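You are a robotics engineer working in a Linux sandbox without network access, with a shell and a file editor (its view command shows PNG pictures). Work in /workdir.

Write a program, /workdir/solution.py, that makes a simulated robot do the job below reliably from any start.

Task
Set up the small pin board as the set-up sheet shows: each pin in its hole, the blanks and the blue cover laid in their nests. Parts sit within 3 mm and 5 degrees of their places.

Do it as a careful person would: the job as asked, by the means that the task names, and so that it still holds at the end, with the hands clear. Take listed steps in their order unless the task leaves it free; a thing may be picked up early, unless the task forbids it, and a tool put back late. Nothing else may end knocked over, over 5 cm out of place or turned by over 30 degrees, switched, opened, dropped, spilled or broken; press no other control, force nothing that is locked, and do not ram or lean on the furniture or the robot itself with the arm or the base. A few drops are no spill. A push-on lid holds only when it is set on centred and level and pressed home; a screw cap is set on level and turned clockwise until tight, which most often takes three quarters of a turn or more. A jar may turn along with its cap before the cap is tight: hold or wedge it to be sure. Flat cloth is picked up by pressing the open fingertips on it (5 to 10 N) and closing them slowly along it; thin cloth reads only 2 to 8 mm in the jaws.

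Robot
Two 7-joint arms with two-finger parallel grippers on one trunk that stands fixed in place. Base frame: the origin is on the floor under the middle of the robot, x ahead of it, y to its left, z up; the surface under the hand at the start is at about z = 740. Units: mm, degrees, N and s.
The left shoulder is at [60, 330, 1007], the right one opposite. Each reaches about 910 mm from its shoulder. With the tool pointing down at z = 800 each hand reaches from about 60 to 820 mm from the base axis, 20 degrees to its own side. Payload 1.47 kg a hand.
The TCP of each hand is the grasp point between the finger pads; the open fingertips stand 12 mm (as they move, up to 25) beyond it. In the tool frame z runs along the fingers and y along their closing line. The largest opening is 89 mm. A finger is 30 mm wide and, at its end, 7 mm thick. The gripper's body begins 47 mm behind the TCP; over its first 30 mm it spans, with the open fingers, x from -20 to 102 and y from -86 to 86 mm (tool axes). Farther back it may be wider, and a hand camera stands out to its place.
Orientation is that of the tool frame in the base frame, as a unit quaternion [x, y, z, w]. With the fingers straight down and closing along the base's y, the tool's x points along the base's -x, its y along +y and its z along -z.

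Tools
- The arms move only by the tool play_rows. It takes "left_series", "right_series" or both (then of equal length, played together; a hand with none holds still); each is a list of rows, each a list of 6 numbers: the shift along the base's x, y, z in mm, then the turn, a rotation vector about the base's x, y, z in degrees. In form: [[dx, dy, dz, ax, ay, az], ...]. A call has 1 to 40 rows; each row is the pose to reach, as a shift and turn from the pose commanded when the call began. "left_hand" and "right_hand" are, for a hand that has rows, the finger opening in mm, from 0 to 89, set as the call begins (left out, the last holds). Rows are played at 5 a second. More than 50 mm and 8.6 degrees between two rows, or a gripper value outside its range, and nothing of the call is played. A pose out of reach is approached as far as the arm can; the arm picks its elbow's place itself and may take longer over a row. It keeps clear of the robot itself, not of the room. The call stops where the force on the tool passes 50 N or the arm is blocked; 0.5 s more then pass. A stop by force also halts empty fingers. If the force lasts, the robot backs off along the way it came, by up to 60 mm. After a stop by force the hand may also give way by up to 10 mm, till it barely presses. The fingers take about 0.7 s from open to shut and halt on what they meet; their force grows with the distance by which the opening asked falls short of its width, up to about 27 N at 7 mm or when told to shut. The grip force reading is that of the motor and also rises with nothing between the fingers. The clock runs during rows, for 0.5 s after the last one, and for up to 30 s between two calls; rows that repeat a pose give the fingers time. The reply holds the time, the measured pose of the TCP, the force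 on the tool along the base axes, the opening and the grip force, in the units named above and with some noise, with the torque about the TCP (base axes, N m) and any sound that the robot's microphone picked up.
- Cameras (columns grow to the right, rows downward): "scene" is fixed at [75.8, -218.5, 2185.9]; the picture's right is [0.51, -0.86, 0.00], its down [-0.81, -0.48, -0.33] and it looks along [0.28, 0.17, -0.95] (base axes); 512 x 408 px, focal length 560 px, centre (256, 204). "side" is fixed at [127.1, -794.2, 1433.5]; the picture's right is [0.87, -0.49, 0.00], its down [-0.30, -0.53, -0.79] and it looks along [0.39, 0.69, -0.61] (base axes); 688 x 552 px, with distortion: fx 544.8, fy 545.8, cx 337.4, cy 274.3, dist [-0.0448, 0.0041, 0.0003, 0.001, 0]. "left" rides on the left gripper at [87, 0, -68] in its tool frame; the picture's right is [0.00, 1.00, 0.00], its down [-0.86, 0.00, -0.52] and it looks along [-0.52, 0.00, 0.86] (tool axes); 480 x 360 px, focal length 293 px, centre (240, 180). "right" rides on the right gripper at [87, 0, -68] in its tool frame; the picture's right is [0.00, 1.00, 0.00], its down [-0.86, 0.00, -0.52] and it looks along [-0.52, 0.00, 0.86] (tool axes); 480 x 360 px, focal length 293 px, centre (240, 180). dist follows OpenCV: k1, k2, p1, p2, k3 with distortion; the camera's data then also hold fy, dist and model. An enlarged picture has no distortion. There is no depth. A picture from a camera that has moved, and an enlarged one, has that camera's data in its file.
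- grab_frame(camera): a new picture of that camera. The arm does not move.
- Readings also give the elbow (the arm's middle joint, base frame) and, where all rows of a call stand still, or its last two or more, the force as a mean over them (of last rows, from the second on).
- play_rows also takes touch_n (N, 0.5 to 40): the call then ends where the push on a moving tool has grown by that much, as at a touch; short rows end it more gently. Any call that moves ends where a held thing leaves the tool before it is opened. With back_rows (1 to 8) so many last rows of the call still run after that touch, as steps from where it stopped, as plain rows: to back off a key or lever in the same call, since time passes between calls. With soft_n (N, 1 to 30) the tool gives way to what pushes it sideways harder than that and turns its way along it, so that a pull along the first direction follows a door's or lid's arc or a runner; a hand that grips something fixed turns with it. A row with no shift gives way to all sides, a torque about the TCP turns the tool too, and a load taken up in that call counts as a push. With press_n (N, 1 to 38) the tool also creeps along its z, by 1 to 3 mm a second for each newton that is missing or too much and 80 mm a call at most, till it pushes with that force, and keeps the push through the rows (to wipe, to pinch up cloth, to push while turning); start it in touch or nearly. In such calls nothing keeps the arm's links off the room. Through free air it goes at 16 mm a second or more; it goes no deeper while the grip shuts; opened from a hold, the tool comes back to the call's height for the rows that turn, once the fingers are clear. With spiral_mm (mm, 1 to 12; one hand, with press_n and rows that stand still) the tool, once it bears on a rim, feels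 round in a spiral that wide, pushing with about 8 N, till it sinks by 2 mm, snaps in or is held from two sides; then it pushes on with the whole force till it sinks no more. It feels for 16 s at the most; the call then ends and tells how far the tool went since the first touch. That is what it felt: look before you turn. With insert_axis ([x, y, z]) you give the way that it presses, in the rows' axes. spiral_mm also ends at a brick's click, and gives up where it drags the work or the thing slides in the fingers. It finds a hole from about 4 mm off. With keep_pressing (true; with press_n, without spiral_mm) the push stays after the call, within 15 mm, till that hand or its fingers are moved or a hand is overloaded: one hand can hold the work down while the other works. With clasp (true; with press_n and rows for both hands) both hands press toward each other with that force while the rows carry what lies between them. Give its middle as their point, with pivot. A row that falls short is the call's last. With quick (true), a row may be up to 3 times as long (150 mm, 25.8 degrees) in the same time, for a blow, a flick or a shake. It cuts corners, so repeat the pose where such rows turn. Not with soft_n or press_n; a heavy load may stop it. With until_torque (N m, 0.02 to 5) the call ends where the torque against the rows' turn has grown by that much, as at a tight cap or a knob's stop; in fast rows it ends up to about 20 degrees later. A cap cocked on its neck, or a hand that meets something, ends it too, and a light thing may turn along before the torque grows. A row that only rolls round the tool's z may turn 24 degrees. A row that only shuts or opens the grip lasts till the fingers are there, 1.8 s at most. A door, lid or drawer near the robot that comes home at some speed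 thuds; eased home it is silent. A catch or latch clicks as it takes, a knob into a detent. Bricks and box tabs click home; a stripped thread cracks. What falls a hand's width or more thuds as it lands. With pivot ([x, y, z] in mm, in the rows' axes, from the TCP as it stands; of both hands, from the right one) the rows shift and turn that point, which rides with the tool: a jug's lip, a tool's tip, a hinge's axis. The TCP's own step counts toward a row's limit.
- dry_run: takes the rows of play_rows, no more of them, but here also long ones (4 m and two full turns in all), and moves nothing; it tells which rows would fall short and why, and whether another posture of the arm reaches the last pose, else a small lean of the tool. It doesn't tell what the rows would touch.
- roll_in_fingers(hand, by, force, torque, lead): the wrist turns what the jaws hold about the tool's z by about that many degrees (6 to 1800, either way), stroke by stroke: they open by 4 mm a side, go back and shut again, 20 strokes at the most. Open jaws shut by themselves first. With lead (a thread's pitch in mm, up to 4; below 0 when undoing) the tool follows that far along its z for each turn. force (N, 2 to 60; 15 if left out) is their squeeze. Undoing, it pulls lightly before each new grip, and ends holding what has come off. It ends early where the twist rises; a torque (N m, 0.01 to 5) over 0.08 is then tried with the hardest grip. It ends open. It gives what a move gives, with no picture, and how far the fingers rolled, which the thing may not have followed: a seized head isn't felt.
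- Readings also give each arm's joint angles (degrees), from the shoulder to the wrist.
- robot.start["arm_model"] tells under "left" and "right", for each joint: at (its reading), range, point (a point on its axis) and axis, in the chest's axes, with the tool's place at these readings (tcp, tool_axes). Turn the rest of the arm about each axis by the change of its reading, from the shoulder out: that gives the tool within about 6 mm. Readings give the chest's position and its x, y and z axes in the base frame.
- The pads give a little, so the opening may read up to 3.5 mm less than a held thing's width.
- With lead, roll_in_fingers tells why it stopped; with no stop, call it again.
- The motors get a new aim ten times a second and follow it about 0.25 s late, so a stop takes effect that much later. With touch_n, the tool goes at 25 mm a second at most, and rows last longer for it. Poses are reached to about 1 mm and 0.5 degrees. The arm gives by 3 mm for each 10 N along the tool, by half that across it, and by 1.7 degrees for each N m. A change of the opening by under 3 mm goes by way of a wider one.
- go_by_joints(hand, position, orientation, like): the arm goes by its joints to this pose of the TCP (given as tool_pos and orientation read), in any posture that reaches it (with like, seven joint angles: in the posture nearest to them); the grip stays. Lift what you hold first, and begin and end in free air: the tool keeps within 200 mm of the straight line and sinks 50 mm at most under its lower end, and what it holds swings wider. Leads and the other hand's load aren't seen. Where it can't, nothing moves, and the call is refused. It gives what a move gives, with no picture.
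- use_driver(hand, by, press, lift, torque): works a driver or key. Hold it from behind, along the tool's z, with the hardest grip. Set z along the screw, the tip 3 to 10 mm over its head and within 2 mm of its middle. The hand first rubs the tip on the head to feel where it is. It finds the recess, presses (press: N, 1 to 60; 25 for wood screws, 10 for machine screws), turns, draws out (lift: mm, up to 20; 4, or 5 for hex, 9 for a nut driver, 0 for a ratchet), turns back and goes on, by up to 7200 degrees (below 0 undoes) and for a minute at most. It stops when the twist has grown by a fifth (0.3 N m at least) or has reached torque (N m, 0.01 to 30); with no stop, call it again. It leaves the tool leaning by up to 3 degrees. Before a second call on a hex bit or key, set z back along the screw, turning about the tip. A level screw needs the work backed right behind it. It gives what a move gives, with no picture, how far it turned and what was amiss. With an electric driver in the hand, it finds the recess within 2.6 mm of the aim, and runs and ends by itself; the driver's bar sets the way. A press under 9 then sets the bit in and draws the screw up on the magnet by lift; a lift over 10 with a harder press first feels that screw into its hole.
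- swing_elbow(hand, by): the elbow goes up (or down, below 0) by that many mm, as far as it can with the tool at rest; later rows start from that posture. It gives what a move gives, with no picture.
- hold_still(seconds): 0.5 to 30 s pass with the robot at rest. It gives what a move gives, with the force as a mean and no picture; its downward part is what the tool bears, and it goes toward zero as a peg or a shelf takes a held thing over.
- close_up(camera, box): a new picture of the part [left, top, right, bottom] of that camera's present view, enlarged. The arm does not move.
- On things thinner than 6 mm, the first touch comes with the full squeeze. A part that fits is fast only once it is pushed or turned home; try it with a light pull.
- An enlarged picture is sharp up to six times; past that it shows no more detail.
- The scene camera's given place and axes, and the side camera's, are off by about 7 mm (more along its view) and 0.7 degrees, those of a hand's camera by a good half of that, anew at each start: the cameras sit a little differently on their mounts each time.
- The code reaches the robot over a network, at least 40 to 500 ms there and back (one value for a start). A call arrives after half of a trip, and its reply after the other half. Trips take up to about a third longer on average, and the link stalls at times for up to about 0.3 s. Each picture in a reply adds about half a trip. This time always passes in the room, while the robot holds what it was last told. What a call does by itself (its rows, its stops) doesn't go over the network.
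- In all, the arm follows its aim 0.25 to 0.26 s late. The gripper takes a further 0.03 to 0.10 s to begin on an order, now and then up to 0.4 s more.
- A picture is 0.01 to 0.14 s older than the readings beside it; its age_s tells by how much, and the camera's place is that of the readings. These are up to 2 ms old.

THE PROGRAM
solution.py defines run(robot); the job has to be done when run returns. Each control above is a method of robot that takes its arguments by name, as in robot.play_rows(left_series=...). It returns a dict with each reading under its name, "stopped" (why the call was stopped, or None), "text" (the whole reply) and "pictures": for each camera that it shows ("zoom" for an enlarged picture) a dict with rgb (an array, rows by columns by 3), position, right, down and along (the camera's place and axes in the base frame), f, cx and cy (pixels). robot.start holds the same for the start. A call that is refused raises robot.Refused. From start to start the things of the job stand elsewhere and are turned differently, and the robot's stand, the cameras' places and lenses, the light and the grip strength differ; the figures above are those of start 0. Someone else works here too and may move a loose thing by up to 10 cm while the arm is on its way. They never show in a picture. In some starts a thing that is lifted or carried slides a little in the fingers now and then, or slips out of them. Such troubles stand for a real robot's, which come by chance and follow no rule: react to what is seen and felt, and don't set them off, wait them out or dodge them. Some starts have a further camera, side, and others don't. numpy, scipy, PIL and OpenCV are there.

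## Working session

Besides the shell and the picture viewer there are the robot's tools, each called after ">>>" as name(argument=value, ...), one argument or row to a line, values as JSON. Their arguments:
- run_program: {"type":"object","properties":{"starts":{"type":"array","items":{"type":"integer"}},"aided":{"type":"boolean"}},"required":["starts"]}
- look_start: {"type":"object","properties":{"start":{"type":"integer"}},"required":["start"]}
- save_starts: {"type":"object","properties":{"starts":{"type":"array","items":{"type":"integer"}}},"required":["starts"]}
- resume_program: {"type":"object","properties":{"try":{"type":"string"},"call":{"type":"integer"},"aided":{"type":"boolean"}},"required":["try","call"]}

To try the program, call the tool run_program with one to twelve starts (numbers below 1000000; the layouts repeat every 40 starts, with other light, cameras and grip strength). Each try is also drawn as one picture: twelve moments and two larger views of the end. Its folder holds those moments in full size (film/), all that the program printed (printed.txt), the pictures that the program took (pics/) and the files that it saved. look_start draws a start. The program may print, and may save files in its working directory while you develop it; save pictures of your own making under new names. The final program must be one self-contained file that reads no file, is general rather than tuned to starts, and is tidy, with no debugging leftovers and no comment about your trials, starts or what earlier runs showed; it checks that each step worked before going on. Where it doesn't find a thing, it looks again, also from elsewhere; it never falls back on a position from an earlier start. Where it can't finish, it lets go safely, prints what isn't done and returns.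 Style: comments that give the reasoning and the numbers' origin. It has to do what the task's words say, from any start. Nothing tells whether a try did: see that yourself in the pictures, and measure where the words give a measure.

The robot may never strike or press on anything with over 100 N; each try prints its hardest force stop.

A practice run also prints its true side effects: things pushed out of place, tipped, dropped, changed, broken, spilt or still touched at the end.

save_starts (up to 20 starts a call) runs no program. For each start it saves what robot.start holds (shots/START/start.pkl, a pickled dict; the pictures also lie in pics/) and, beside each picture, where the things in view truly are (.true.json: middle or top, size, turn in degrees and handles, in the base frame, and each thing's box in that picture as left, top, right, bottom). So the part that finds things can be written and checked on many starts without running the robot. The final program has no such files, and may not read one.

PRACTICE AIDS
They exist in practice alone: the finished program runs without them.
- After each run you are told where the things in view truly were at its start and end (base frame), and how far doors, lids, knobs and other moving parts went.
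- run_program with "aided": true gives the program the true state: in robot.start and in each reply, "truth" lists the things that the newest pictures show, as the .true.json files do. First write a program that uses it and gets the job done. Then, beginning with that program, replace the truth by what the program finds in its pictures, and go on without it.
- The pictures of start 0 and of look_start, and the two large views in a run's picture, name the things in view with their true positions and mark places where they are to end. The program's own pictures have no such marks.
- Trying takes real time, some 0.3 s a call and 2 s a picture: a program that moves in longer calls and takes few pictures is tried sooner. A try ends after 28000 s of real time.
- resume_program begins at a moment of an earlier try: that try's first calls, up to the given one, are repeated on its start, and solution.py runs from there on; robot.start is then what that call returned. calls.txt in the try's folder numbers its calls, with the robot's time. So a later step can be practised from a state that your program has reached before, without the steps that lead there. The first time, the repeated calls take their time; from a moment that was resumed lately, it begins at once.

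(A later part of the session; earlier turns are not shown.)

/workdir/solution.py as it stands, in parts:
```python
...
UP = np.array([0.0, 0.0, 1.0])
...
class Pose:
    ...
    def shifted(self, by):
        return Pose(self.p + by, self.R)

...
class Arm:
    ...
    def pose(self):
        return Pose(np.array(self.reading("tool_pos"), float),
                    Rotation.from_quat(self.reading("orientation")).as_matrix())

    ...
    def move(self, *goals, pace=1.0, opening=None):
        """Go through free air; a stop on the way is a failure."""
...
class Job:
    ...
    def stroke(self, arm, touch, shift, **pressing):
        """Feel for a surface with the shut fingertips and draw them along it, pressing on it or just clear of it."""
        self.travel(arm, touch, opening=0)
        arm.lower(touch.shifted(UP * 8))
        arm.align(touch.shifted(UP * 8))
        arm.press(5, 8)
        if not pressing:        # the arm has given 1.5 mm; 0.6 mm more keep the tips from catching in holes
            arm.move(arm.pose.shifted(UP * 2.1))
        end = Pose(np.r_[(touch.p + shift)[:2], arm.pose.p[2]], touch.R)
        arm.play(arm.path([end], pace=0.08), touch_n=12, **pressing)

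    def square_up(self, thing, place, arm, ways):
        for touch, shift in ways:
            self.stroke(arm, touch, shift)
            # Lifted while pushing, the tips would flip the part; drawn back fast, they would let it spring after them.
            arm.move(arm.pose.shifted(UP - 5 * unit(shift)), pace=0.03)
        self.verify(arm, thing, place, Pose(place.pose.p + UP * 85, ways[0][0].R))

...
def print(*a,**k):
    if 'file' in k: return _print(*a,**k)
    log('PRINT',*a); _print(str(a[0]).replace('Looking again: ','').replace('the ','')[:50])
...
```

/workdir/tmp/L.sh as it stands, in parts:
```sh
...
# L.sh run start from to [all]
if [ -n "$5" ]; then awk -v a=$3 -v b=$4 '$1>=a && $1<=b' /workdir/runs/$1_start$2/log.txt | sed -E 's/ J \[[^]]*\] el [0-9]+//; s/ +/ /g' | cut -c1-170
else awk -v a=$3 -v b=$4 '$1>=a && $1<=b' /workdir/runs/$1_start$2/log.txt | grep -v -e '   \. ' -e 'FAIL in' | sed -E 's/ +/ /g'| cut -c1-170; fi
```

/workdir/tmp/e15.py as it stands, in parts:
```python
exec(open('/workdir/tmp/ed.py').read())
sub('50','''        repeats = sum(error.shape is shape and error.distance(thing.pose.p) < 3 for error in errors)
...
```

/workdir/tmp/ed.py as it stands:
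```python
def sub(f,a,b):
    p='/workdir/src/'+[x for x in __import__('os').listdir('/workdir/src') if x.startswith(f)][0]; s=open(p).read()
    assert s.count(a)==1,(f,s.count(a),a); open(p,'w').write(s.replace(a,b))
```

```bash
cd /workdir; for s in 302 308 312 322 325; do echo "=== $s"; grep -E "SQUARE|TRUE|\{'touch_n': 12\}|STOCK|inspect.*764" runs/042_start$s/log.txt | sed -E 's/J \[.*el [0-9]+//; s/op [-0-9.]+ //' | cut -c1-135 ; done; sed -n 1,14p src/50_find.py; python3 tmp/cov2.py 037
```

```text
=== 302
103 STOCK v 2 23 17 4 real 243
307 TRUE disturbed [(array([ 200., -132.,   -3.]), -96.0), (array([ 4., -5., -3.]), -90.0)]
344  inspect v 40 notched blank [ 589.  -142.5  764. ] tilt 0 yaw -90 m 0.75 moved [-0.2 -0.3  0. ] err [0.  0.5 1. ] tilt 0/0
355 STOCK v 41 44 17 9 real 543
355 SQUARE notched blank [ 589.  -142.5  764. ] tilt 0 yaw -90 m 0.52 right [array([21., -0.,  0.]), array([ 0., 21., -0.])]
398    . r 7 {'touch_n': 12} [ 559.1 -141.8  785.2] F [-0.4 -0.3  2.1]  
415    . r 7 {'touch_n': 12} [ 589.3 -200.6  784.5] F [-0.3  0.3  1.2]  
424  inspect v 45 notched blank [ 589.1 -142.   764. ] tilt 0 yaw -90 m 0.81 moved [-0.1  0.2  0. ] err [-0.9  0.   1. ] tilt 0/0
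439 TRUE disturbed [(array([  5., -12.,  -1.]), -90.0), (array([ 1., -0., -3.]), -90.0)]
439 TRUE squared [(array([  5., -12.,  -1.]), -90.0), (array([ 1., -0., -3.]), -90.0)]
448 STOCK v 46 49 17 9 real 665
448 SQUARE notched blank [ 577.3 -146.7  763.5] tilt 1 yaw -90 m 0.51 right [array([21., -0.,  0.]), array([ 0., 21., -0.])]
492    . r 7 {'touch_n': 12} [ 559.  -142.4  784.2] F [-0.4  0.5  3. ]  
513    . r 7 {'touch_n': 12} [ 589.  -200.1  784.4] F [ 0.2 -0.8  3.4]  
522  inspect v 50 notched blank [ 589.2 -141.5  764. ] tilt 0 yaw -91 m 0.89 moved [0.  0.7 0. ] err [0.2 0.5 1. ] tilt 0/0
539 TRUE disturbed [(array([  3., -24.,  -1.]), -91.0), (array([-0., -0., -3.]), -90.0)]
539 TRUE squared [(array([  3., -24.,  -1.]), -91.0), (array([-0., -0., -3.]), -90.0)]
548 STOCK v 51 54 17 9 real 784
548 SQUARE notched blank [ 565.6 -144.5  763.5] tilt 0 yaw -91 m 0.72 right [array([30., -0.,  0.]), array([ 0., 21., -0.])]
570    . r 10 {'touch_n': 12} [ 559.4 -142.4  784.5] F [-1.   0.5  2.4]  
588    . r 7 {'touch_n': 12} [ 589.5 -200.7  784.5] F [-0.9 -1.9  3.1]  
598  inspect v 55 notched blank [ 589.3 -141.1  764. ] tilt 0 yaw -90 m 0.86 moved [0.1 1.1 0. ] err [-0.7  0.9  1. ] tilt 0/0
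598 TRUE squared [(array([-0.,  1., -1.]), -90.0), (array([-0.,  1., -3.]), -90.0)]
608 STOCK v 56 59 17 9 real 876
=== 308
111 STOCK v 2 23 17 4 real 218
349 TRUE disturbed [(array([ 405., -237.,   -3.]), -99.0), (array([ 6., -5., -3.]), 89.0)]
415  inspect v 40 strip blank [489.4 -58.4 764. ] tilt 0 yaw -90 m 0.50 moved [ 0.1 -0.2  0. ] err [0.4 0.6 1. ] tilt 0/0
428 STOCK v 41 44 17 9 real 578
428 SQUARE strip blank [489.4 -58.4 764. ] tilt 0 yaw -90 m 0.62 right [array([21., -0.,  0.]), array([ 0., 21., -0.])]
465    . r 7 {'touch_n': 12} [458.3 -57.1 785.4] F [ 0.5 -1.   1.7]  
486    . r 7 {'touch_n': 12} [ 489.4 -123.9  785.5] F [-0.4 -0.1  0.6]  
496  inspect v 45 strip blank [485.7 -57.3 764. ] tilt 0 yaw -90 m 0.67 moved [-3.6  0.8  0. ] err [-0.3 -0.3  1. ] tilt 0/0
507 STOCK v 46 49 17 9 real 679
507 TRUE squared [(array([-1., -3., -1.]), 90.0), (array([-0., -5., -3.]), 90.0)]
507 SQUARE strip blank [486.8 -57.1 762. ] tilt 0 yaw -90 m 0.80 right [array([21., -0.,  0.]), array([ 0., 21., -0.])]
545    . r 7 {'touch_n': 12} [459.3 -57.9 785.3] F [-0.4  0.6  1.7]  
569    . r 7 {'touch_n': 12} [ 490.3 -124.9  785.3] F [-0.7 -0.4  0.2]  
591 STOCK v 51 54 17 9 real 787
591 TRUE squared [(array([-0., -0., -1.]), 90.0), (array([-0., -1., -3.]), 89.0)]
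618 STOCK v 55 58 17 9 real 829
=== 312
103 STOCK v 2 23 17 4 real 198
342 TRUE disturbed [(array([ 233., -142.,   -3.]), -97.0), (array([ 6., -6., -3.]), -90.0)]
378  inspect v 40 notched blank [ 488.4 -191.9  764. ] tilt 0 yaw -90 m 0.76 moved [-0.7  0.1  0. ] err [-0.6  0.1  1. ] tilt 0/0
389 STOCK v 41 44 17 9 real 543
389 SQUARE notched blank [ 488.4 -191.9  764. ] tilt 0 yaw -90 m 0.56 right [array([21.,  0.,  0.]), array([-0., 21., -0.])]
441    . r 7 {'touch_n': 12} [ 459.3 -192.5  785.3] F [-0.5 -0.7  2.2]  
462    . r 7 {'touch_n': 12} [ 489.3 -251.   785.9] F [ 1.  -1.5  2.4]  
471  inspect v 45 notched blank [ 489.  -193.6  764. ] tilt 0 yaw -91 m 0.79 moved [-0.1 -1.6  0. ] err [-0.  -0.6  1. ] tilt 0/0
471 TRUE squared [(array([ 1., -0., -1.]), -90.0), (array([ 4., -1., -3.]), -90.0)]
482 STOCK v 46 49 17 9 real 663
=== 322
117 STOCK v 2 23 17 4 real 230
365 TRUE disturbed [(array([ 212., -154.,   -3.]), -76.0), (array([ 2., -8., -3.]), -90.0)]
412  inspect v 40 notched blank [ 589.5 -243.   764. ] tilt 0 yaw -90 m 0.69 moved [ 0.5 -0.9  0. ] err [0.5 0.  1. ] tilt 0/0
424 STOCK v 41 44 17 9 real 579
424 SQUARE notched blank [ 589.5 -243.   764. ] tilt 0 yaw -90 m 0.56 right [array([21., -0.,  0.]), array([ 0., 21., -0.])]
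472    . r 7 {'touch_n': 12} [ 558.8 -241.3  784.2] F [-1.2 -0.4  3.1]  
501    . r 7 {'touch_n': 12} [ 589.5 -300.1  784.4] F [ 0.  -1.9  1.7]  
511  inspect v 45 notched blank [ 586.5 -241.4  764. ] tilt 0 yaw -90 m 0.83 moved [-2.5  0.7  0. ] err [-0.5  0.6  1. ] tilt 0/0
511 TRUE squared [(array([-0., -2., -1.]), -91.0), (array([-0., -3., -3.]), -90.0)]
511 SQUARE notched blank [ 586.5 -241.4  764. ] tilt 0 yaw -90 m 0.83 right [array([21., -0.,  0.]), array([ 0., 21., -0.])]
530    . r 7 {'touch_n': 12} [ 558.5 -242.3  784. ] F [-1.  -0.2 -1.3]  
559    . r 7 {'touch_n': 12} [ 588.1 -300.   784.7] F [-0.5 -0.5  0.7]  
569  inspect v 46 notched blank [ 589.  -241.4  764. ] tilt 0 yaw -90 m 0.86 moved [0.  0.7 0. ] err [0.  0.6 1. ] tilt 0/0
587 TRUE disturbed [(array([  5., -14.,  -1.]), -90.0), (array([-0.,  0., -3.]), -90.0)]
587 TRUE squared [(array([  5., -14.,  -1.]), -90.0), (array([-0.,  0., -3.]), -90.0)]
598 STOCK v 47 50 17 9 real 809
598 SQUARE notched blank [ 574.3 -247.4  763.2] tilt 1 yaw -91 m 0.52 right [array([21., -0.,  0.]), array([ 0., 21., -0.])]
646    . r 7 {'touch_n': 12} [ 558.9 -243.7  784.3] F [-0.1 -0.5  0.2]  
665    . r 7 {'touch_n': 12} [ 589.1 -301.2  784.4] F [ 1.2 -1.5  2.8]  
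675  inspect v 51 notched blank [ 589.1 -242.9  764. ] tilt 0 yaw -91 m 0.90 moved [ 0.2 -0.8  0. ] err [-0.9  0.1  1. ] tilt 0/0
696 TRUE disturbed [(array([  5., -21.,  -1.]), -90.0), (array([-0.,  0., -3.]), -90.0)]
696 TRUE squared [(array([  5., -21.,  -1.]), -90.0), (array([-0.,  0., -3.]), -90.0)]
707 STOCK v 52 55 17 9 real 939
707 SQUARE notched blank [ 568.5 -247.1  763.5] tilt 0 yaw -91 m 0.52 right [array([26.8, -0. ,  0. ]), array([ 0., 21., -0.])]
762    . r 9 {'touch_n': 12} [ 558.3 -242.8  784.6] F [-0.8  0.2  0.7]  
785    . r 7 {'touch_n': 12} [ 588.3 -300.8  784.4] F [-0.4  0.   0.2]  
795  inspect v 56 notched blank [ 588.6 -242.   764. ] tilt 0 yaw -91 m 0.90 moved [-0.4  0.1  0. ] err [-0.4 -0.   1. ] tilt 0/0
795 TRUE squared [(array([-0.,  0., -1.]), -91.0), (array([-0.,  0., -3.]), -90.0)]
807 STOCK v 57 60 17 9 real 1040
=== 325
95 STOCK v 2 23 17 4 real 213
307 TRUE disturbed [(array([ 444., -202.,   -3.]), -98.0), (array([ 4., -7., -3.]), -91.0)]
353  inspect v 40 strip blank [538.9  41.2 764. ] tilt 0 yaw -90 m 0.66 moved [-0.2 -0.7  0. ] err [-0.1  0.2  1. ] tilt 0/0
363 STOCK v 41 44 17 9 real 515
363 SQUARE strip blank [538.9  41.2 764. ] tilt 0 yaw -90 m 0.66 right [array([21.,  0.,  0.]), array([-0., 21., -0.])]
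392    . r 7 {'touch_n': 12} [508.7  42.4 784.3] F [-1.2 -0.7  0.9]  
413    . r 7 {'touch_n': 12} [537.6 -24.2 784.3] F [-0.6  0.3  0.5]  
422  inspect v 45 strip blank [538.8  42.2 764. ] tilt 0 yaw -91 m 0.97 moved [-0.3  0.4  0. ] err [-0.2  0.2  1. ] tilt 0/0
437 TRUE disturbed [(array([  4., -11.,  -1.]), -91.0), (array([-0., -0., -3.]), -91.0)]
437 TRUE squared [(array([  4., -11.,  -1.]), -91.0), (array([-0., -0., -3.]), -91.0)]
445 STOCK v 46 49 17 9 real 599
445 SQUARE strip blank [538.8  42.2 764. ] tilt 0 yaw -91 m 0.49 right [array([21.,  0.,  0.]), array([-0., 21., -0.])]
476    . r 7 {'touch_n': 12} [507.9  41.8 784.5] F [-0.6  0.   0.9]  
496    . r 7 {'touch_n': 12} [538.9 -23.9 784.3] F [ 0.1 -1.2  1.7]  
505  inspect v 50 strip blank [538.3  42.5 764. ] tilt 0 yaw -90 m 0.96 moved [-0.9  0.6  0. ] err [0.3 0.5 1. ] tilt 0/0
523 TRUE disturbed [(array([  5., -32.,  -1.]), -91.0), (array([-0., -0., -3.]), -90.0)]
523 TRUE squared [(array([  5., -32.,  -1.]), -91.0), (array([-0., -0., -3.]), -90.0)]
530 STOCK v 51 54 17 9 real 697
530 SQUARE strip blank [507.   36.9 763.6] tilt 5 yaw 89 m 0.69 right [array([38.8,  0. ,  0. ]), array([-0., 21., -0.])]
549    . r 13 {'touch_n': 12} [508.8  42.6 784.6] F [-1.2 -0.3  0.4]  
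566    . r 7 {'touch_n': 12} [539.4 -24.3 784.5] F [ 0.4 -0.3  0.4]  
575  inspect v 55 strip blank [539.2  42.6 764. ] tilt 0 yaw -90 m 0.95 moved [0.  0.7 0. ] err [0.2 0.6 1. ] tilt 0/0
575 TRUE squared [(array([-0., -0., -1.]), -90.0), (array([-0., -0., -3.]), -90.0)]
585 STOCK v 56 59 17 9 real 777
# ---------------------------------------------------------------------------
# Finding things: a coarse search in plan view, then a fit of the outline
# ---------------------------------------------------------------------------

# How far a fit may stray from its first guess: mm along x, y, z, then degrees about them.
FREE = (10, 10, 10, 20, 20, 20)
LEVEL = (10, 10, 0, 0, 0, 20)
# Likeness: chance edges seldom give over 0.4, a thing in plain view gives 0.55 to 0.95.
DOUBTFUL, LIKELY, SURE = 0.4, 0.5, 0.64
UNCOVERED = 0.7         # a part with another lying on it gives less


def seen_edges(view, shape, pose):
    """The outline points that a view shows, with the directions along and across the edge."""
270 [ 525. -200.] [-0.2  0.4  0. ] 0.1 0.71
273 [ 525. -200.] [-0.9  0.4  0. ] 0.1 0.71
276 [ 575. -200.] [-0.8  0.5  0. ] 0.3 0.74
281 [425. -50.] [-1.2  0.4  0. ] -0.3 0.73
282 [ 525. -150.] [-0.3  0.4  0. ] 0.2 0.73
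284 [ 525. -150.] [0.3 0.7 0. ] 0.2 0.72
285 [475. -50.] [-0.3  0.7  0. ] -0.1 0.7
290 [ 525. -150.] [0.1 0.7 0. ] -0.1 0.75
294 [525. -50.] [-0.5  0.6  0. ] 0.0 0.76
298 [ 575. -150.] [-1.6  0.6  0. ] 0.2 0.73
301 [ 475. -150.] [-0.8  0.5  0. ] 0.1 0.71
```

```bash
cd /workdir && cat > tmp/e.py <<'EOF'
exec(open('/workdir/tmp/ed.py').read())
sub('80','''pressing on it or just clear of it."""''','''pressing on it or only skimming it."""''')
sub('80','''        if not pressing:        # the arm has given 1.5 mm; 0.6 mm more keep the tips from catching in holes
            arm.move(arm.pose.shifted(UP * 2.1))
''','''        if not pressing:        # undo the arm's give, 1.5 mm at 5 N, or the tips would catch on the board
            arm.move(arm.pose.shifted(UP * 1.8))
''')
sub('80','''            # Lifted while pushing, the tips would flip the part; drawn back fast, they would let it spring after them.
''','''            # Ease off first: lifted while still pushing, the tips would flip the part.
''')
EOF
python3 tmp/e.py; ./build.sh; awk 'length>120{print FILENAME": "FNR}' solution.py; python3 -m pyflakes solution.py 2>&1 | head; grep -n -i -E "truth|log\(|open\(|trial|start [0-9]|debug" solution.py; wc -l solution.py; python3 - <<'EOF'
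import ast,re,collections
s=open('/workdir/solution.py').read(); t=ast.parse(s)
names=set()
for n in ast.walk(t):
    if isinstance(n,(ast.FunctionDef,ast.ClassDef)): names.add(n.name)
    if isinstance(n,ast.Name) and isinstance(n.ctx,ast.Store): names.add(n.id)
    if isinstance(n,ast.alias): names.add(n.asname or n.name)
print([n for n in names if len(re.findall(r'\b'+n+r'\b',s))<2])
EOF
sed -n '/^def across_others/,/^def search/p' src/50_find.py | head -60; cp solution.py tmp/solution_043.py; rm -rf tmp/src_043; cp -r src tmp/src_043
```

```text
python3.13: No module named pyflakes
235:    green, blue, light = np.log(g * g / (r * b)) / 2, np.log(b / r), (r + g + b) / 3
1806 solution.py
['__matmul__']
def across_others(views, thing, others):
    """A part that would run into another if it lay flat, lies across it: then its tilt is fitted, too."""
    parts = [other for other in others if other.shape in PARTS]
    if thing.shape in PARTS and any(np.mean(part.distance(thing.hull) < 0.5) > 0.05 for part in parts):
        return Thing(thing.shape, fit(views, thing.shape, thing.pose), thing.merit)
    return thing


def patterns(shape):
    """The ways a shape can lie, likeliest first, as (height, lines, skin, yaws, poses in the pattern)."""
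    def tilted(z, *rotvecs):
        return [Pose(UP * z, turn(sign * np.array(rotvec))) for rotvec in rotvecs for sign in (1, -1)]

    if shape is PIN:
        # Standing, a pin shows a ring where its dome begins.
        ring = PIN_LENGTH - 5
        head = trace(circle(PIN.width), 1.5), lattice(8, 8, 3), [0], [Pose.flat(0, 0, PIN.top - ring)]
        # Lying, its flanks mirror the ground and hardly show, but the gleam on its back does, 5 mm
        # over its axis. Lines across, beyond its ends, count against stripes that run on.
        flank = np.array([(0.94 * z, 0.6 * r, 0) for r, z in PIN.spigot + PIN.body[1:]])
        lines = [flank, flank * [1, -1, 1], [(-39, -8, 0), (-39, 8, 0)], [(39, -8, 0), (39, 8, 0)]]
        back = joined(trace(line, 1.5) for line in lines), lattice(40, 8, 3), range(0, 360, 10)
        return [(TABLE_Z + ring, *head), (SEAT_Z + ring, *head), (BOARD_Z + ring, *head),
                (TABLE_Z + PIN_RADIUS + 5, *back, tilted(-5, (0, 90, 0))),
                (BOARD_Z + PIN_RADIUS + 5, *back, tilted(-5, (0, 90, 0), (0, 55, 0))),
                (BOARD_Z + 3, *back, tilted(-5, (0, 65, 0), (0, 115, 0)))]
    flat = shape.outline, shape.skin, range(0, shape.symmetry, 4)
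    surfaces = (TABLE_Z, BOARD_Z) if shape.height > 10 else (BOARD_Z, TABLE_Z)
    return ([(z + shape.height, *flat, [Pose.flat(0, 0, 0)]) for z in surfaces]
            + [(z + shape.height + 11, *flat, tilted(0, (20, 0, 0), (0, 12, 0))) for z in surfaces])


def on_a_sheet(points, things):
    """Whether what seems to be at these points is rather a sheet's edge, or a drawing on it.

    Near the table the margin is narrow, as a pin may have rolled right up to the sheet.
    """
    margin = np.minimum(0.7 * (points[..., 2] - TABLE_Z), 20)
    return any((thing.distance(points) < margin).any() for thing in things if thing.shape is SHEET)


def seen_twice(part, other):
    """Parts may lie across each other, but one that coincides with another is that one seen again."""
    # Heights are seen least well, and count for less. A wrong shape fits only roughly.
    gaps = other.shape.distance(other.pose.into(part.hull) * [1, 1, 0.3])
    if other.merit > UNCOVERED:
        return np.mean(gaps < 8) > 0.4
    return gaps.max() < 4 if part.shape is other.shape else np.mean(gaps < 8) > 0.7


def plausible(thing, others):
    """Whether a thing can be where it seems to be, among the others."""
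    skin, hull = thing.pose.out(thing.shape.skin), thing.hull
    parts = [other for other in others if other.shape in PARTS]
    if on_a_sheet(skin, others):
        return False
    if thing.shape is not PIN:
        solid = [other for other in others if not (thing.shape is PIERCED and other.shape is PIN)]
        return clearance(skin, solid) > -2 and not any(seen_twice(thing, part) for part in parts)
    # A pin is not seen through a part, and it is borne on both sides of its middle.
```

>>> run_program(
  starts=[326,327,328,329,330,331,332,333,334,335,336,337],
)

```text
start 326: the program ran to its end; ended at 1105 s after 566 calls; force stops 0; side effects: none; picture: runs/043_start326/film.png
truly, at the start (base frame, mm): nest pin middle [320.0, 49.0, 771.0], turned 90.0 degrees; nest pin middle [328.0, 247.0, 771.0], turned -56.0 degrees; nest pin middle [468.0, 390.0, 771.0], turned 169.0 degrees; nest pin middle [569.0, 315.0, 771.0], turned 67.0 degrees; nest pin middle [348.0, 375.0, 771.0], turned -50.0 degrees; nest pin middle [511.0, 372.0, 771.0], turned -172.0 degrees; nest pin middle [358.0, -23.0, 771.0], turned -144.0 degrees; nest pin middle [358.0, 76.0, 771.0], turned 166.0 degrees; nest pin middle [516.0, 307.0, 771.0], turned -3.0 degrees; nest pin middle [429.0, 28.0, 778.0], turned -143.0 degrees; nest pin middle [690.0, 90.0, 771.0], turned 45.0 degrees; strip blank middle [407.0, -422.0, 761.0], turned -107.0 degrees; strip blank middle [560.0, -467.0, 761.0], turned -107.0 degrees; notched blank middle [483.0, -444.0, 761.0], turned -107.0 degrees; notched blank middle [637.0, -490.0, 761.0], turned -107.0 degrees; pierced blank middle [637.0, 189.0, 761.0], turned -93.0 degrees
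truly, at the end (base frame, mm): nest pin middle [461.0, -132.0, 778.0], turned 99.0 degrees; nest pin middle [461.0, -228.0, 778.0], turned -62.0 degrees; nest pin middle [621.0, 28.0, 778.0], turned 163.0 degrees; nest pin middle [621.0, -36.0, 778.0], turned 67.0 degrees; nest pin middle [493.0, 28.0, 778.0], turned -74.0 degrees; nest pin middle [589.0, 60.0, 778.0], turned -178.0 degrees; nest pin middle [589.0, -132.0, 778.0], turned -137.0 degrees; nest pin middle [621.0, -164.0, 778.0], turned 166.0 degrees; nest pin middle [461.0, 60.0, 778.0], turned -14.0 degrees; nest pin middle [621.0, -228.0, 778.0], turned -144.0 degrees; nest pin middle [493.0, -36.0, 778.0], turned 58.0 degrees; strip blank middle [588.0, -9.0, 761.0], turned -90.0 degrees; strip blank middle [588.0, -9.0, 763.0], turned -90.0 degrees; notched blank middle [589.0, -193.0, 761.0], turned -90.0 degrees; notched blank middle [588.0, -193.0, 763.0], turned -90.0 degrees; pierced blank middle [462.0, -180.0, 761.0], turned -90.0 degrees
Looking again: the pin slipped out of the fingers
The board is set up.

start 327: the program ran to its end; ended at 1179 s after 527 calls; force stops 0; side effects: none; picture: runs/043_start327/film.png
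truly, at the start (base frame, mm): nest pin middle [610.0, 393.0, 771.0], turned -106.0 degrees; nest pin middle [337.0, 465.0, 771.0], turned 30.0 degrees; nest pin middle [214.0, 19.0, 771.0], turned 41.0 degrees; nest pin middle [616.0, 249.0, 771.0], turned 168.0 degrees; nest pin middle [424.0, 189.0, 771.0], turned -133.0 degrees; nest pin middle [229.0, 253.0, 771.0], turned -31.0 degrees; nest pin middle [599.0, 206.0, 771.0], turned 85.0 degrees; nest pin middle [244.0, 151.0, 771.0], turned 17.0 degrees; nest pin middle [359.0, 145.0, 767.0], turned 37.0 degrees; nest pin middle [460.0, 191.0, 771.0], turned 16.0 degrees; nest pin middle [261.0, 70.0, 771.0], turned -35.0 degrees; strip blank middle [311.0, -414.0, 761.0], turned -83.0 degrees; strip blank middle [470.0, -393.0, 761.0], turned -83.0 degrees; notched blank middle [390.0, -403.0, 761.0], turned -83.0 degrees; notched blank middle [549.0, -382.0, 761.0], turned -83.0 degrees; pierced blank middle [530.0, 270.0, 761.0], turned -90.0 degrees
truly, at the end (base frame, mm): nest pin middle [521.0, 78.0, 778.0], turned -151.0 degrees; nest pin middle [521.0, 14.0, 778.0], turned 34.0 degrees; nest pin middle [489.0, -82.0, 778.0], turned 34.0 degrees; nest pin middle [361.0, 111.0, 778.0], turned 146.0 degrees; nest pin middle [361.0, -178.0, 778.0], turned -127.0 degrees; nest pin middle [361.0, -82.0, 778.0], turned -25.0 degrees; nest pin middle [393.0, 78.0, 778.0], turned 39.0 degrees; nest pin middle [521.0, -178.0, 778.0], turned 22.0 degrees; nest pin middle [489.0, 110.0, 778.0], turned 124.0 degrees; nest pin middle [393.0, 14.0, 778.0], turned 22.0 degrees; nest pin middle [521.0, -114.0, 778.0], turned -35.0 degrees; strip blank middle [489.0, 42.0, 763.0], turned 89.0 degrees; strip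 blank middle [489.0, 42.0, 761.0], turned 89.0 degrees; notched blank middle [489.0, -143.0, 763.0], turned -90.0 degrees; notched blank middle [489.0, -142.0, 761.0], turned -91.0 degrees; pierced blank middle [362.0, -130.0, 761.0], turned -90.0 degrees
The board is set up.

start 328: the program ran to its end; ended at 969 s after 533 calls; force stops 0; side effects: none; picture: runs/043_start328/film.png
truly, at the start (base frame, mm): nest pin middle [266.0, -90.0, 771.0], turned 141.0 degrees; nest pin middle [312.0, 26.0, 771.0], turned 3.0 degrees; nest pin middle [437.0, 428.0, 771.0], turned -130.0 degrees; nest pin middle [637.0, -42.0, 771.0], turned 45.0 degrees; nest pin middle [270.0, 298.0, 771.0], turned 111.0 degrees; nest pin middle [353.0, 377.0, 771.0], turned -1.0 degrees; nest pin middle [544.0, 337.0, 771.0], turned -45.0 degrees; nest pin middle [496.0, 117.0, 771.0], turned -177.0 degrees; nest pin middle [483.0, 301.0, 771.0], turned 109.0 degrees; nest pin middle [615.0, 60.0, 771.0], turned 143.0 degrees; nest pin middle [315.0, 69.0, 771.0], turned -88.0 degrees; strip blank middle [374.0, -383.0, 761.0], turned -104.0 degrees; strip blank middle [529.0, -422.0, 761.0], turned -104.0 degrees; notched blank middle [452.0, -403.0, 761.0], turned -104.0 degrees; notched blank middle [607.0, -442.0, 761.0], turned -104.0 degrees; pierced blank middle [575.0, 244.0, 761.0], turned -80.0 degrees
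truly, at the end (base frame, mm): nest pin middle [539.0, -132.0, 778.0], turned 135.0 degrees; nest pin middle [571.0, -164.0, 778.0], turned 37.0 degrees; nest pin middle [539.0, 60.0, 778.0], turned -130.0 degrees; nest pin middle [411.0, -228.0, 778.0], turned 51.0 degrees; nest pin middle [443.0, -36.0, 778.0], turned 110.0 degrees; nest pin middle [571.0, -36.0, 778.0], turned 9.0 degrees; nest pin middle [571.0, 28.0, 778.0], turned -38.0 degrees; nest pin middle [411.0, -132.0, 778.0], turned -172.0 degrees; nest pin middle [411.0, 61.0, 778.0], turned 87.0 degrees; nest pin middle [443.0, 28.0, 778.0], turned 119.0 degrees; nest pin middle [571.0, -228.0, 778.0], turned -98.0 degrees; strip blank middle [539.0, -9.0, 761.0], turned -90.0 degrees; strip blank middle [539.0, -9.0, 763.0], turned -90.0 degrees; notched blank middle [539.0, -193.0, 761.0], turned -90.0 degrees; notched blank middle [539.0, -193.0, 763.0], turned -90.0 degrees; pierced blank middle [411.0, -181.0, 761.0], turned -90.0 degrees
The board is set up.

start 329: the program ran to its end; ended at 1577 s after 743 calls; force stops 0; side effects: none; picture: runs/043_start329/film.png
truly, at the start (base frame, mm): nest pin middle [220.0, -89.0, 771.0], turned -38.0 degrees; nest pin middle [268.0, 132.0, 771.0], turned 38.0 degrees; nest pin middle [583.0, 192.0, 771.0], turned 170.0 degrees; nest pin middle [224.0, 264.0, 748.0], turned -99.0 degrees; nest pin middle [225.0, 327.0, 771.0], turned -146.0 degrees; nest pin middle [361.0, 46.0, 778.0], turned 24.0 degrees; nest pin middle [543.0, 361.0, 771.0], turned -41.0 degrees; nest pin middle [259.0, -222.0, 771.0], turned 139.0 degrees; nest pin middle [402.0, 431.0, 771.0], turned 176.0 degrees; nest pin middle [486.0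, 375.0, 771.0], turned 109.0 degrees; nest pin middle [433.0, 182.0, 748.0], turned 88.0 degrees; strip blank middle [247.0, -340.0, 761.0], turned -98.0 degrees; strip blank middle [405.0, -362.0, 761.0], turned -98.0 degrees; notched blank middle [326.0, -351.0, 761.0], turned -98.0 degrees; notched blank middle [485.0, -373.0, 761.0], turned -98.0 degrees; pierced blank middle [514.0, 258.0, 761.0], turned -87.0 degrees
truly, at the end (base frame, mm): nest pin middle [521.0, -114.0, 778.0], turned -38.0 degrees; nest pin middle [361.0, -82.0, 778.0], turned 32.0 degrees; nest pin middle [393.0, 14.0, 778.0], turned 170.0 degrees; nest pin middle [489.0, 110.0, 778.0], turned 101.0 degrees; nest pin middle [361.0, -178.0, 778.0], turned -146.0 degrees; nest pin middle [521.0, -178.0, 778.0], turned 19.0 degrees; nest pin middle [521.0, 14.0, 778.0], turned -33.0 degrees; nest pin middle [489.0, -82.0, 778.0], turned 141.0 degrees; nest pin middle [361.0, 111.0, 778.0], turned 153.0 degrees; nest pin middle [393.0, 78.0, 778.0], turned 78.0 degrees; nest pin middle [521.0, 78.0, 778.0], turned -108.0 degrees; strip blank middle [489.0, 41.0, 763.0], turned -90.0 degrees; strip blank middle [488.0, 42.0, 761.0], turned -89.0 degrees; notched blank middle [489.0, -142.0, 763.0], turned -90.0 degrees; notched blank middle [488.0, -142.0, 761.0], turned -90.0 degrees; pierced blank middle [360.0, -130.0, 761.0], turned -90.0 degrees
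Looking again: the pin slipped out of the fingers
Looking again: the pierced blank slipped out of the fingers
The board is set up.

start 330: the program ran to its end; ended at 1134 s after 523 calls; force stops 0; side effects: none; picture: runs/043_start330/film.png
truly, at the start (base frame, mm): nest pin middle [360.0, -47.0, 771.0], turned -128.0 degrees; nest pin middle [346.0, -88.0, 771.0], turned 65.0 degrees; nest pin middle [337.0, 9.0, 771.0], turned -71.0 degrees; nest pin middle [561.0, 106.0, 771.0], turned -116.0 degrees; nest pin middle [319.0, 95.0, 771.0], turned 55.0 degrees; nest pin middle [314.0, 306.0, 771.0], turned -175.0 degrees; nest pin middle [358.0, -146.0, 771.0], turned -145.0 degrees; nest pin middle [418.0, 352.0, 771.0], turned 130.0 degrees; nest pin middle [683.0, 36.0, 748.0], turned 114.0 degrees; nest pin middle [630.0, 105.0, 771.0], turned -138.0 degrees; nest pin middle [399.0, 52.0, 771.0], turned 122.0 degrees; strip blank middle [355.0, -405.0, 761.0], turned -93.0 degrees; strip blank middle [514.0, -414.0, 761.0], turned -93.0 degrees; notched blank middle [434.0, -410.0, 761.0], turned -93.0 degrees; notched blank middle [594.0, -418.0, 761.0], turned -93.0 degrees; pierced blank middle [642.0, 205.0, 761.0], turned -75.0 degrees
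truly, at the end (base frame, mm): nest pin middle [621.0, -278.0, 778.0], turned -132.0 degrees; nest pin middle [621.0, -214.0, 778.0], turned 57.0 degrees; nest pin middle [461.0, -182.0, 778.0], turned -77.0 degrees; nest pin middle [493.0, -22.0, 778.0], turned -151.0 degrees; nest pin middle [461.0, -278.0, 778.0], turned 56.0 degrees; nest pin middle [461.0, 11.0, 778.0], turned 176.0 degrees; nest pin middle [589.0, -182.0, 778.0], turned -150.0 degrees; nest pin middle [621.0, -22.0, 778.0], turned 85.0 degrees; nest pin middle [589.0, 10.0, 778.0], turned -101.0 degrees; nest pin middle [621.0, -86.0, 778.0], turned -132.0 degrees; nest pin middle [493.0, -86.0, 778.0], turned 128.0 degrees; strip blank middle [589.0, -58.0, 763.0], turned -90.0 degrees; strip blank middle [589.0, -59.0, 761.0], turned -90.0 degrees; notched blank middle [589.0, -242.0, 763.0], turned -90.0 degrees; notched blank middle [589.0, -242.0, 761.0], turned -90.0 degrees; pierced blank middle [462.0, -230.0, 761.0], turned -90.0 degrees
The board is set up.

start 331: the program ran to its end; ended at 1001 s after 501 calls; force stops 0; side effects: none; picture: runs/043_start331/film.png
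truly, at the start (base frame, mm): nest pin middle [269.0, 141.0, 771.0], turned 174.0 degrees; nest pin middle [315.0, 81.0, 748.0], turned 88.0 degrees; nest pin middle [296.0, -14.0, 771.0], turned -148.0 degrees; nest pin middle [613.0, 196.0, 771.0], turned 68.0 degrees; nest pin middle [472.0, 185.0, 771.0], turned 78.0 degrees; nest pin middle [485.0, 479.0, 771.0], turned -136.0 degrees; nest pin middle [363.0, 424.0, 771.0], turned -76.0 degrees; nest pin middle [640.0, 107.0, 771.0], turned 12.0 degrees; nest pin middle [324.0, 446.0, 771.0], turned -61.0 degrees; nest pin middle [634.0, 281.0, 771.0], turned 155.0 degrees; nest pin middle [333.0, 17.0, 771.0], turned -90.0 degrees; strip blank middle [312.0, -403.0, 761.0], turned -78.0 degrees; strip blank middle [468.0, -370.0, 761.0], turned -78.0 degrees; notched blank middle [390.0, -386.0, 761.0], turned -78.0 degrees; notched blank middle [546.0, -353.0, 761.0], turned -78.0 degrees; pierced blank middle [575.0, 294.0, 761.0], turned -94.0 degrees
truly, at the end (base frame, mm): nest pin middle [571.0, -178.0, 778.0], turned 169.0 degrees; nest pin middle [539.0, 110.0, 778.0], turned -12.0 degrees; nest pin middle [539.0, -82.0, 778.0], turned -154.0 degrees; nest pin middle [443.0, 14.0, 778.0], turned 69.0 degrees; nest pin middle [411.0, -82.0, 778.0], turned 84.0 degrees; nest pin middle [571.0, 78.0, 778.0], turned -142.0 degrees; nest pin middle [443.0, 78.0, 778.0], turned -75.0 degrees; nest pin middle [411.0, -178.0, 778.0], turned 17.0 degrees; nest pin middle [411.0, 110.0, 778.0], turned -63.0 degrees; nest pin middle [571.0, 14.0, 778.0], turned 155.0 degrees; nest pin middle [571.0, -114.0, 778.0], turned -97.0 degrees; strip blank middle [539.0, 42.0, 763.0], turned 90.0 degrees;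 strip blank middle [539.0, 41.0, 761.0], turned 90.0 degrees; notched blank middle [539.0, -143.0, 763.0], turned -90.0 degrees; notched blank middle [539.0, -143.0, 761.0], turned -90.0 degrees; pierced blank middle [411.0, -130.0, 761.0], turned -90.0 degrees
The board is set up.

start 332: the program ran to its end; ended at 965 s after 555 calls; force stops 0; side effects: none; picture: runs/043_start332/film.png
truly, at the start (base frame, mm): nest pin middle [394.0, 84.0, 771.0], turned 136.0 degrees; nest pin middle [543.0, 46.0, 778.0], turned -151.0 degrees; nest pin middle [565.0, 340.0, 771.0], turned 8.0 degrees; nest pin middle [392.0, -124.0, 771.0], turned 161.0 degrees; nest pin middle [436.0, 390.0, 771.0], turned -159.0 degrees; nest pin middle [517.0, 155.0, 771.0], turned 119.0 degrees; nest pin middle [415.0, -38.0, 771.0], turned 145.0 degrees; nest pin middle [369.0, 172.0, 771.0], turned 177.0 degrees; nest pin middle [598.0, 379.0, 771.0], turned -124.0 degrees; nest pin middle [435.0, 24.0, 771.0], turned 28.0 degrees; nest pin middle [737.0, 132.0, 771.0], turned -7.0 degrees; strip blank middle [403.0, -415.0, 761.0], turned -74.0 degrees; strip blank middle [556.0, -370.0, 761.0], turned -74.0 degrees; notched blank middle [479.0, -393.0, 761.0], turned -74.0 degrees; notched blank middle [633.0, -348.0, 761.0], turned -74.0 degrees; pierced blank middle [679.0, 303.0, 761.0], turned -88.0 degrees
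truly, at the end (base frame, mm): nest pin middle [511.0, -82.0, 778.0], turned 127.0 degrees; nest pin middle [543.0, 78.0, 778.0], turned -157.0 degrees; nest pin middle [671.0, 78.0, 778.0], turned 3.0 degrees; nest pin middle [639.0, -82.0, 778.0], turned 169.0 degrees; nest pin middle [511.0, 111.0, 778.0], turned -160.0 degrees; nest pin middle [543.0, 14.0, 778.0], turned 99.0 degrees; nest pin middle [671.0, -114.0, 778.0], turned 139.0 degrees; nest pin middle [511.0, -178.0, 778.0], turned -176.0 degrees; nest pin middle [639.0, 110.0, 778.0], turned -124.0 degrees; nest pin middle [671.0, -178.0, 778.0], turned 29.0 degrees; nest pin middle [671.0, 14.0, 778.0], turned -12.0 degrees; strip blank middle [639.0, 42.0, 763.0], turned 89.0 degrees; strip blank middle [639.0, 41.0, 761.0], turned 89.0 degrees; notched blank middle [639.0, -142.0, 763.0], turned -90.0 degrees; notched blank middle [638.0, -143.0, 761.0], turned -90.0 degrees; pierced blank middle [511.0, -130.0, 761.0], turned -89.0 degrees
Looking again: the pin slipped out of the fingers
The board is set up.

start 333: the program ran to its end; ended at 1047 s after 489 calls; force stops 0; side effects: none; picture: runs/043_start333/film.png
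truly, at the start (base frame, mm): nest pin middle [522.0, 72.0, 748.0], turned -179.0 degrees; nest pin middle [540.0, 82.0, 771.0], turned -160.0 degrees; nest pin middle [368.0, 319.0, 771.0], turned -21.0 degrees; nest pin middle [495.0, 129.0, 771.0], turned 168.0 degrees; nest pin middle [459.0, 316.0, 771.0], turned 4.0 degrees; nest pin middle [293.0, -155.0, 771.0], turned -90.0 degrees; nest pin middle [372.0, 365.0, 771.0], turned 36.0 degrees; nest pin middle [514.0, 327.0, 771.0], turned 27.0 degrees; nest pin middle [641.0, 65.0, 771.0], turned -150.0 degrees; nest pin middle [324.0, 372.0, 771.0], turned -132.0 degrees; nest pin middle [302.0, -205.0, 771.0], turned 0.0 degrees; strip blank middle [346.0, -457.0, 761.0], turned -96.0 degrees; strip blank middle [505.0, -474.0, 761.0], turned -96.0 degrees; notched blank middle [425.0, -465.0, 761.0], turned -96.0 degrees; notched blank middle [584.0, -483.0, 761.0], turned -96.0 degrees; pierced blank middle [599.0, 161.0, 761.0], turned -94.0 degrees
truly, at the end (base frame, mm): nest pin middle [411.0, 11.0, 778.0], turned 169.0 degrees; nest pin middle [571.0, -278.0, 778.0], turned -165.0 degrees; nest pin middle [443.0, -86.0, 778.0], turned -22.0 degrees; nest pin middle [411.0, -182.0, 778.0], turned 175.0 degrees; nest pin middle [571.0, -86.0, 778.0], turned -2.0 degrees; nest pin middle [571.0, -214.0, 778.0], turned -85.0 degrees; nest pin middle [571.0, -22.0, 778.0], turned 42.0 degrees; nest pin middle [539.0, 10.0, 778.0], turned 21.0 degrees; nest pin middle [411.0, -278.0, 778.0], turned -156.0 degrees; nest pin middle [443.0, -22.0, 778.0], turned -126.0 degrees; nest pin middle [539.0, -182.0, 778.0], turned -7.0 degrees; strip blank middle [539.0, -59.0, 763.0], turned -90.0 degrees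; strip blank middle [539.0, -59.0, 761.0], turned 90.0 degrees; notched blank middle [539.0, -243.0, 763.0], turned -90.0 degrees; notched blank middle [539.0, -243.0, 761.0], turned -89.0 degrees; pierced blank middle [410.0, -231.0, 761.0], turned -90.0 degrees
The board is set up.

start 334: the program ran to its end; ended at 1090 s after 585 calls; force stops 0; side effects: none; picture: runs/043_start334/film.png
truly, at the start (base frame, mm): nest pin middle [404.0, 416.0, 771.0], turned 79.0 degrees; nest pin middle [564.0, 351.0, 771.0], turned -170.0 degrees; nest pin middle [366.0, -48.0, 748.0], turned -91.0 degrees; nest pin middle [355.0, 130.0, 771.0], turned 86.0 degrees; nest pin middle [672.0, 373.0, 771.0], turned 121.0 degrees; nest pin middle [598.0, 440.0, 771.0], turned 173.0 degrees; nest pin middle [322.0, 233.0, 771.0], turned 143.0 degrees; nest pin middle [356.0, 96.0, 771.0], turned 87.0 degrees; nest pin middle [675.0, 152.0, 771.0], turned -51.0 degrees; nest pin middle [337.0, 53.0, 771.0], turned 115.0 degrees; nest pin middle [361.0, 482.0, 771.0], turned -99.0 degrees; strip blank middle [362.0, -396.0, 761.0], turned -80.0 degrees; strip blank middle [520.0, -368.0, 761.0], turned -80.0 degrees; notched blank middle [441.0, -382.0, 761.0], turned -80.0 degrees; notched blank middle [599.0, -354.0, 761.0], turned -80.0 degrees; pierced blank middle [641.0, 267.0, 761.0], turned -100.0 degrees
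truly, at the end (base frame, mm): nest pin middle [493.0, 14.0, 778.0], turned 79.0 degrees; nest pin middle [493.0, 78.0, 778.0], turned 166.0 degrees; nest pin middle [589.0, 110.0, 778.0], turned 87.0 degrees; nest pin middle [621.0, -178.0, 778.0], turned 72.0 degrees; nest pin middle [621.0, 14.0, 778.0], turned 126.0 degrees; nest pin middle [621.0, 78.0, 778.0], turned 167.0 degrees; nest pin middle [461.0, -82.0, 778.0], turned 146.0 degrees; nest pin middle [621.0, -114.0, 778.0], turned 103.0 degrees; nest pin middle [461.0, -178.0, 778.0], turned -85.0 degrees; nest pin middle [589.0, -82.0, 778.0], turned 122.0 degrees; nest pin middle [461.0, 110.0, 778.0], turned -116.0 degrees; strip blank middle [589.0, 42.0, 763.0], turned -91.0 degrees; strip blank middle [589.0, 41.0, 761.0], turned 90.0 degrees; notched blank middle [589.0, -143.0, 763.0], turned -90.0 degrees; notched blank middle [589.0, -143.0, 761.0], turned -90.0 degrees; pierced blank middle [461.0, -130.0, 761.0], turned -90.0 degrees
Looking again: the blue cover slipped out of the fingers
The board is set up.

start 335: the program ran to its end; ended at 1112 s after 590 calls; force stops 0; side effects: none; picture: runs/043_start335/film.png
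truly, at the start (base frame, mm): nest pin middle [293.0, 91.0, 771.0], turned -54.0 degrees; nest pin middle [417.0, 331.0, 771.0], turned 23.0 degrees; nest pin middle [286.0, 358.0, 771.0], turned -30.0 degrees; nest pin middle [276.0, 141.0, 771.0], turned -153.0 degrees; nest pin middle [476.0, 406.0, 771.0], turned 34.0 degrees; nest pin middle [278.0, 47.0, 771.0], turned -114.0 degrees; nest pin middle [537.0, 167.0, 771.0], turned 73.0 degrees; nest pin middle [280.0, 197.0, 771.0], turned 121.0 degrees; nest pin middle [326.0, -83.0, 771.0], turned 166.0 degrees; nest pin middle [538.0, 116.0, 771.0], turned 42.0 degrees; nest pin middle [336.0, 53.0, 771.0], turned 109.0 degrees; strip blank middle [386.0, -495.0, 761.0], turned -74.0 degrees; strip blank middle [540.0, -450.0, 761.0], turned -74.0 degrees; notched blank middle [463.0, -473.0, 761.0], turned -74.0 degrees; notched blank middle [616.0, -428.0, 761.0], turned -74.0 degrees; pierced blank middle [619.0, 224.0, 761.0], turned -105.0 degrees
truly, at the end (base frame, mm): nest pin middle [411.0, -132.0, 778.0], turned -49.0 degrees; nest pin middle [571.0, 28.0, 778.0], turned 30.0 degrees; nest pin middle [571.0, -36.0, 778.0], turned 34.0 degrees; nest pin middle [411.0, -228.0, 778.0], turned -138.0 degrees; nest pin middle [539.0, 60.0, 778.0], turned 28.0 degrees; nest pin middle [571.0, -164.0, 778.0], turned -123.0 degrees; nest pin middle [411.0, 61.0, 778.0], turned 56.0 degrees; nest pin middle [443.0, -36.0, 778.0], turned 115.0 degrees; nest pin middle [539.0, -132.0, 778.0], turned 160.0 degrees; nest pin middle [443.0, 28.0, 778.0], turned 12.0 degrees; nest pin middle [571.0, -228.0, 778.0], turned 115.0 degrees; strip blank middle [539.0, -9.0, 763.0], turned 90.0 degrees;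 strip blank middle [539.0, -8.0, 761.0], turned 90.0 degrees; notched blank middle [539.0, -192.0, 763.0], turned -90.0 degrees; notched blank middle [539.0, -192.0, 761.0], turned -90.0 degrees; pierced blank middle [411.0, -181.0, 761.0], turned 90.0 degrees
Looking again: the pin in J2 did not go home
The board is set up.

start 336: the program ran to its end; ended at 970 s after 533 calls; force stops 0; side effects: none; picture: runs/043_start336/film.png
truly, at the start (base frame, mm): nest pin middle [399.0, 416.0, 771.0], turned 112.0 degrees; nest pin middle [594.0, 181.0, 771.0], turned -80.0 degrees; nest pin middle [305.0, -95.0, 771.0], turned -8.0 degrees; nest pin middle [646.0, 215.0, 771.0], turned -128.0 degrees; nest pin middle [285.0, 443.0, 771.0], turned -110.0 degrees; nest pin middle [639.0, 272.0, 771.0], turned 19.0 degrees; nest pin middle [507.0, 338.0, 771.0], turned 31.0 degrees; nest pin middle [481.0, 149.0, 771.0], turned -34.0 degrees; nest pin middle [281.0, 80.0, 771.0], turned -24.0 degrees; nest pin middle [316.0, 13.0, 748.0], turned -91.0 degrees; nest pin middle [510.0, 435.0, 771.0], turned -176.0 degrees; strip blank middle [346.0, -372.0, 761.0], turned -96.0 degrees; strip blank middle [505.0, -388.0, 761.0], turned -96.0 degrees; notched blank middle [426.0, -380.0, 761.0], turned -96.0 degrees; notched blank middle [585.0, -396.0, 761.0], turned -96.0 degrees; pierced blank middle [580.0, 270.0, 761.0], turned -90.0 degrees
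truly, at the end (base frame, mm): nest pin middle [411.0, 111.0, 778.0], turned 101.0 degrees; nest pin middle [411.0, -82.0, 778.0], turned -79.0 degrees; nest pin middle [539.0, -82.0, 778.0], turned -3.0 degrees; nest pin middle [411.0, -178.0, 778.0], turned -128.0 degrees; nest pin middle [443.0, 78.0, 778.0], turned -135.0 degrees; nest pin middle [571.0, 14.0, 778.0], turned -4.0 degrees; nest pin middle [443.0, 14.0, 778.0], turned 35.0 degrees; nest pin middle [571.0, -178.0, 778.0], turned -34.0 degrees; nest pin middle [571.0, -114.0, 778.0], turned -30.0 degrees; nest pin middle [539.0, 110.0, 778.0], turned 4.0 degrees; nest pin middle [571.0, 78.0, 778.0], turned 164.0 degrees; strip blank middle [539.0, 42.0, 763.0], turned -91.0 degrees; strip blank middle [537.0, 42.0, 761.0], turned -91.0 degrees; notched blank middle [538.0, -142.0, 763.0], turned -90.0 degrees; notched blank middle [538.0, -142.0, 761.0], turned -90.0 degrees; pierced blank middle [411.0, -129.0, 761.0], turned -90.0 degrees
Looking again: the notched blank has slid too far to be set down
The board is set up.

start 337: the program ran to its end; ended at 894 s after 495 calls; force stops 0; side effects: none; picture: runs/043_start337/film.png
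truly, at the start (base frame, mm): nest pin middle [616.0, 423.0, 771.0], turned 92.0 degrees; nest pin middle [689.0, 216.0, 771.0], turned -168.0 degrees; nest pin middle [337.0, 65.0, 771.0], turned 150.0 degrees; nest pin middle [350.0, 138.0, 771.0], turned 60.0 degrees; nest pin middle [443.0, 505.0, 771.0], turned -62.0 degrees; nest pin middle [418.0, 218.0, 763.0], turned 173.0 degrees; nest pin middle [359.0, 472.0, 771.0], turned 101.0 degrees; nest pin middle [353.0, 209.0, 771.0], turned -150.0 degrees; nest pin middle [604.0, 232.0, 771.0], turned 86.0 degrees; nest pin middle [602.0, 462.0, 771.0], turned -46.0 degrees; nest pin middle [510.0, 353.0, 771.0], turned 149.0 degrees; strip blank middle [377.0, -271.0, 761.0], turned -115.0 degrees; strip blank middle [522.0, -339.0, 761.0], turned -115.0 degrees; notched blank middle [450.0, -305.0, 761.0], turned -115.0 degrees; notched blank middle [594.0, -374.0, 761.0], turned -115.0 degrees; pierced blank middle [630.0, 320.0, 761.0], turned -90.0 degrees
truly, at the end (base frame, mm): nest pin middle [621.0, 64.0, 778.0], turned 82.0 degrees; nest pin middle [493.0, 64.0, 778.0], turned 172.0 degrees; nest pin middle [589.0, -32.0, 778.0], turned 148.0 degrees; nest pin middle [621.0, -64.0, 778.0], turned 65.0 degrees; nest pin middle [461.0, 161.0, 778.0], turned -57.0 degrees; nest pin middle [589.0, 160.0, 778.0], turned -176.0 degrees; nest pin middle [493.0, 128.0, 778.0], turned 95.0 degrees; nest pin middle [621.0, -128.0, 778.0], turned -156.0 degrees; nest pin middle [461.0, -32.0, 778.0], turned 76.0 degrees; nest pin middle [621.0, 128.0, 778.0], turned -56.0 degrees; nest pin middle [461.0, -128.0, 778.0], turned 142.0 degrees; strip blank middle [589.0, 91.0, 761.0], turned -90.0 degrees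; strip blank middle [589.0, 92.0, 763.0], turned -90.0 degrees; notched blank middle [589.0, -93.0, 761.0], turned -90.0 degrees; notched blank middle [588.0, -92.0, 763.0], turned -89.0 degrees; pierced blank middle [462.0, -79.0, 761.0], turned -90.0 degrees
The board is set up.
```

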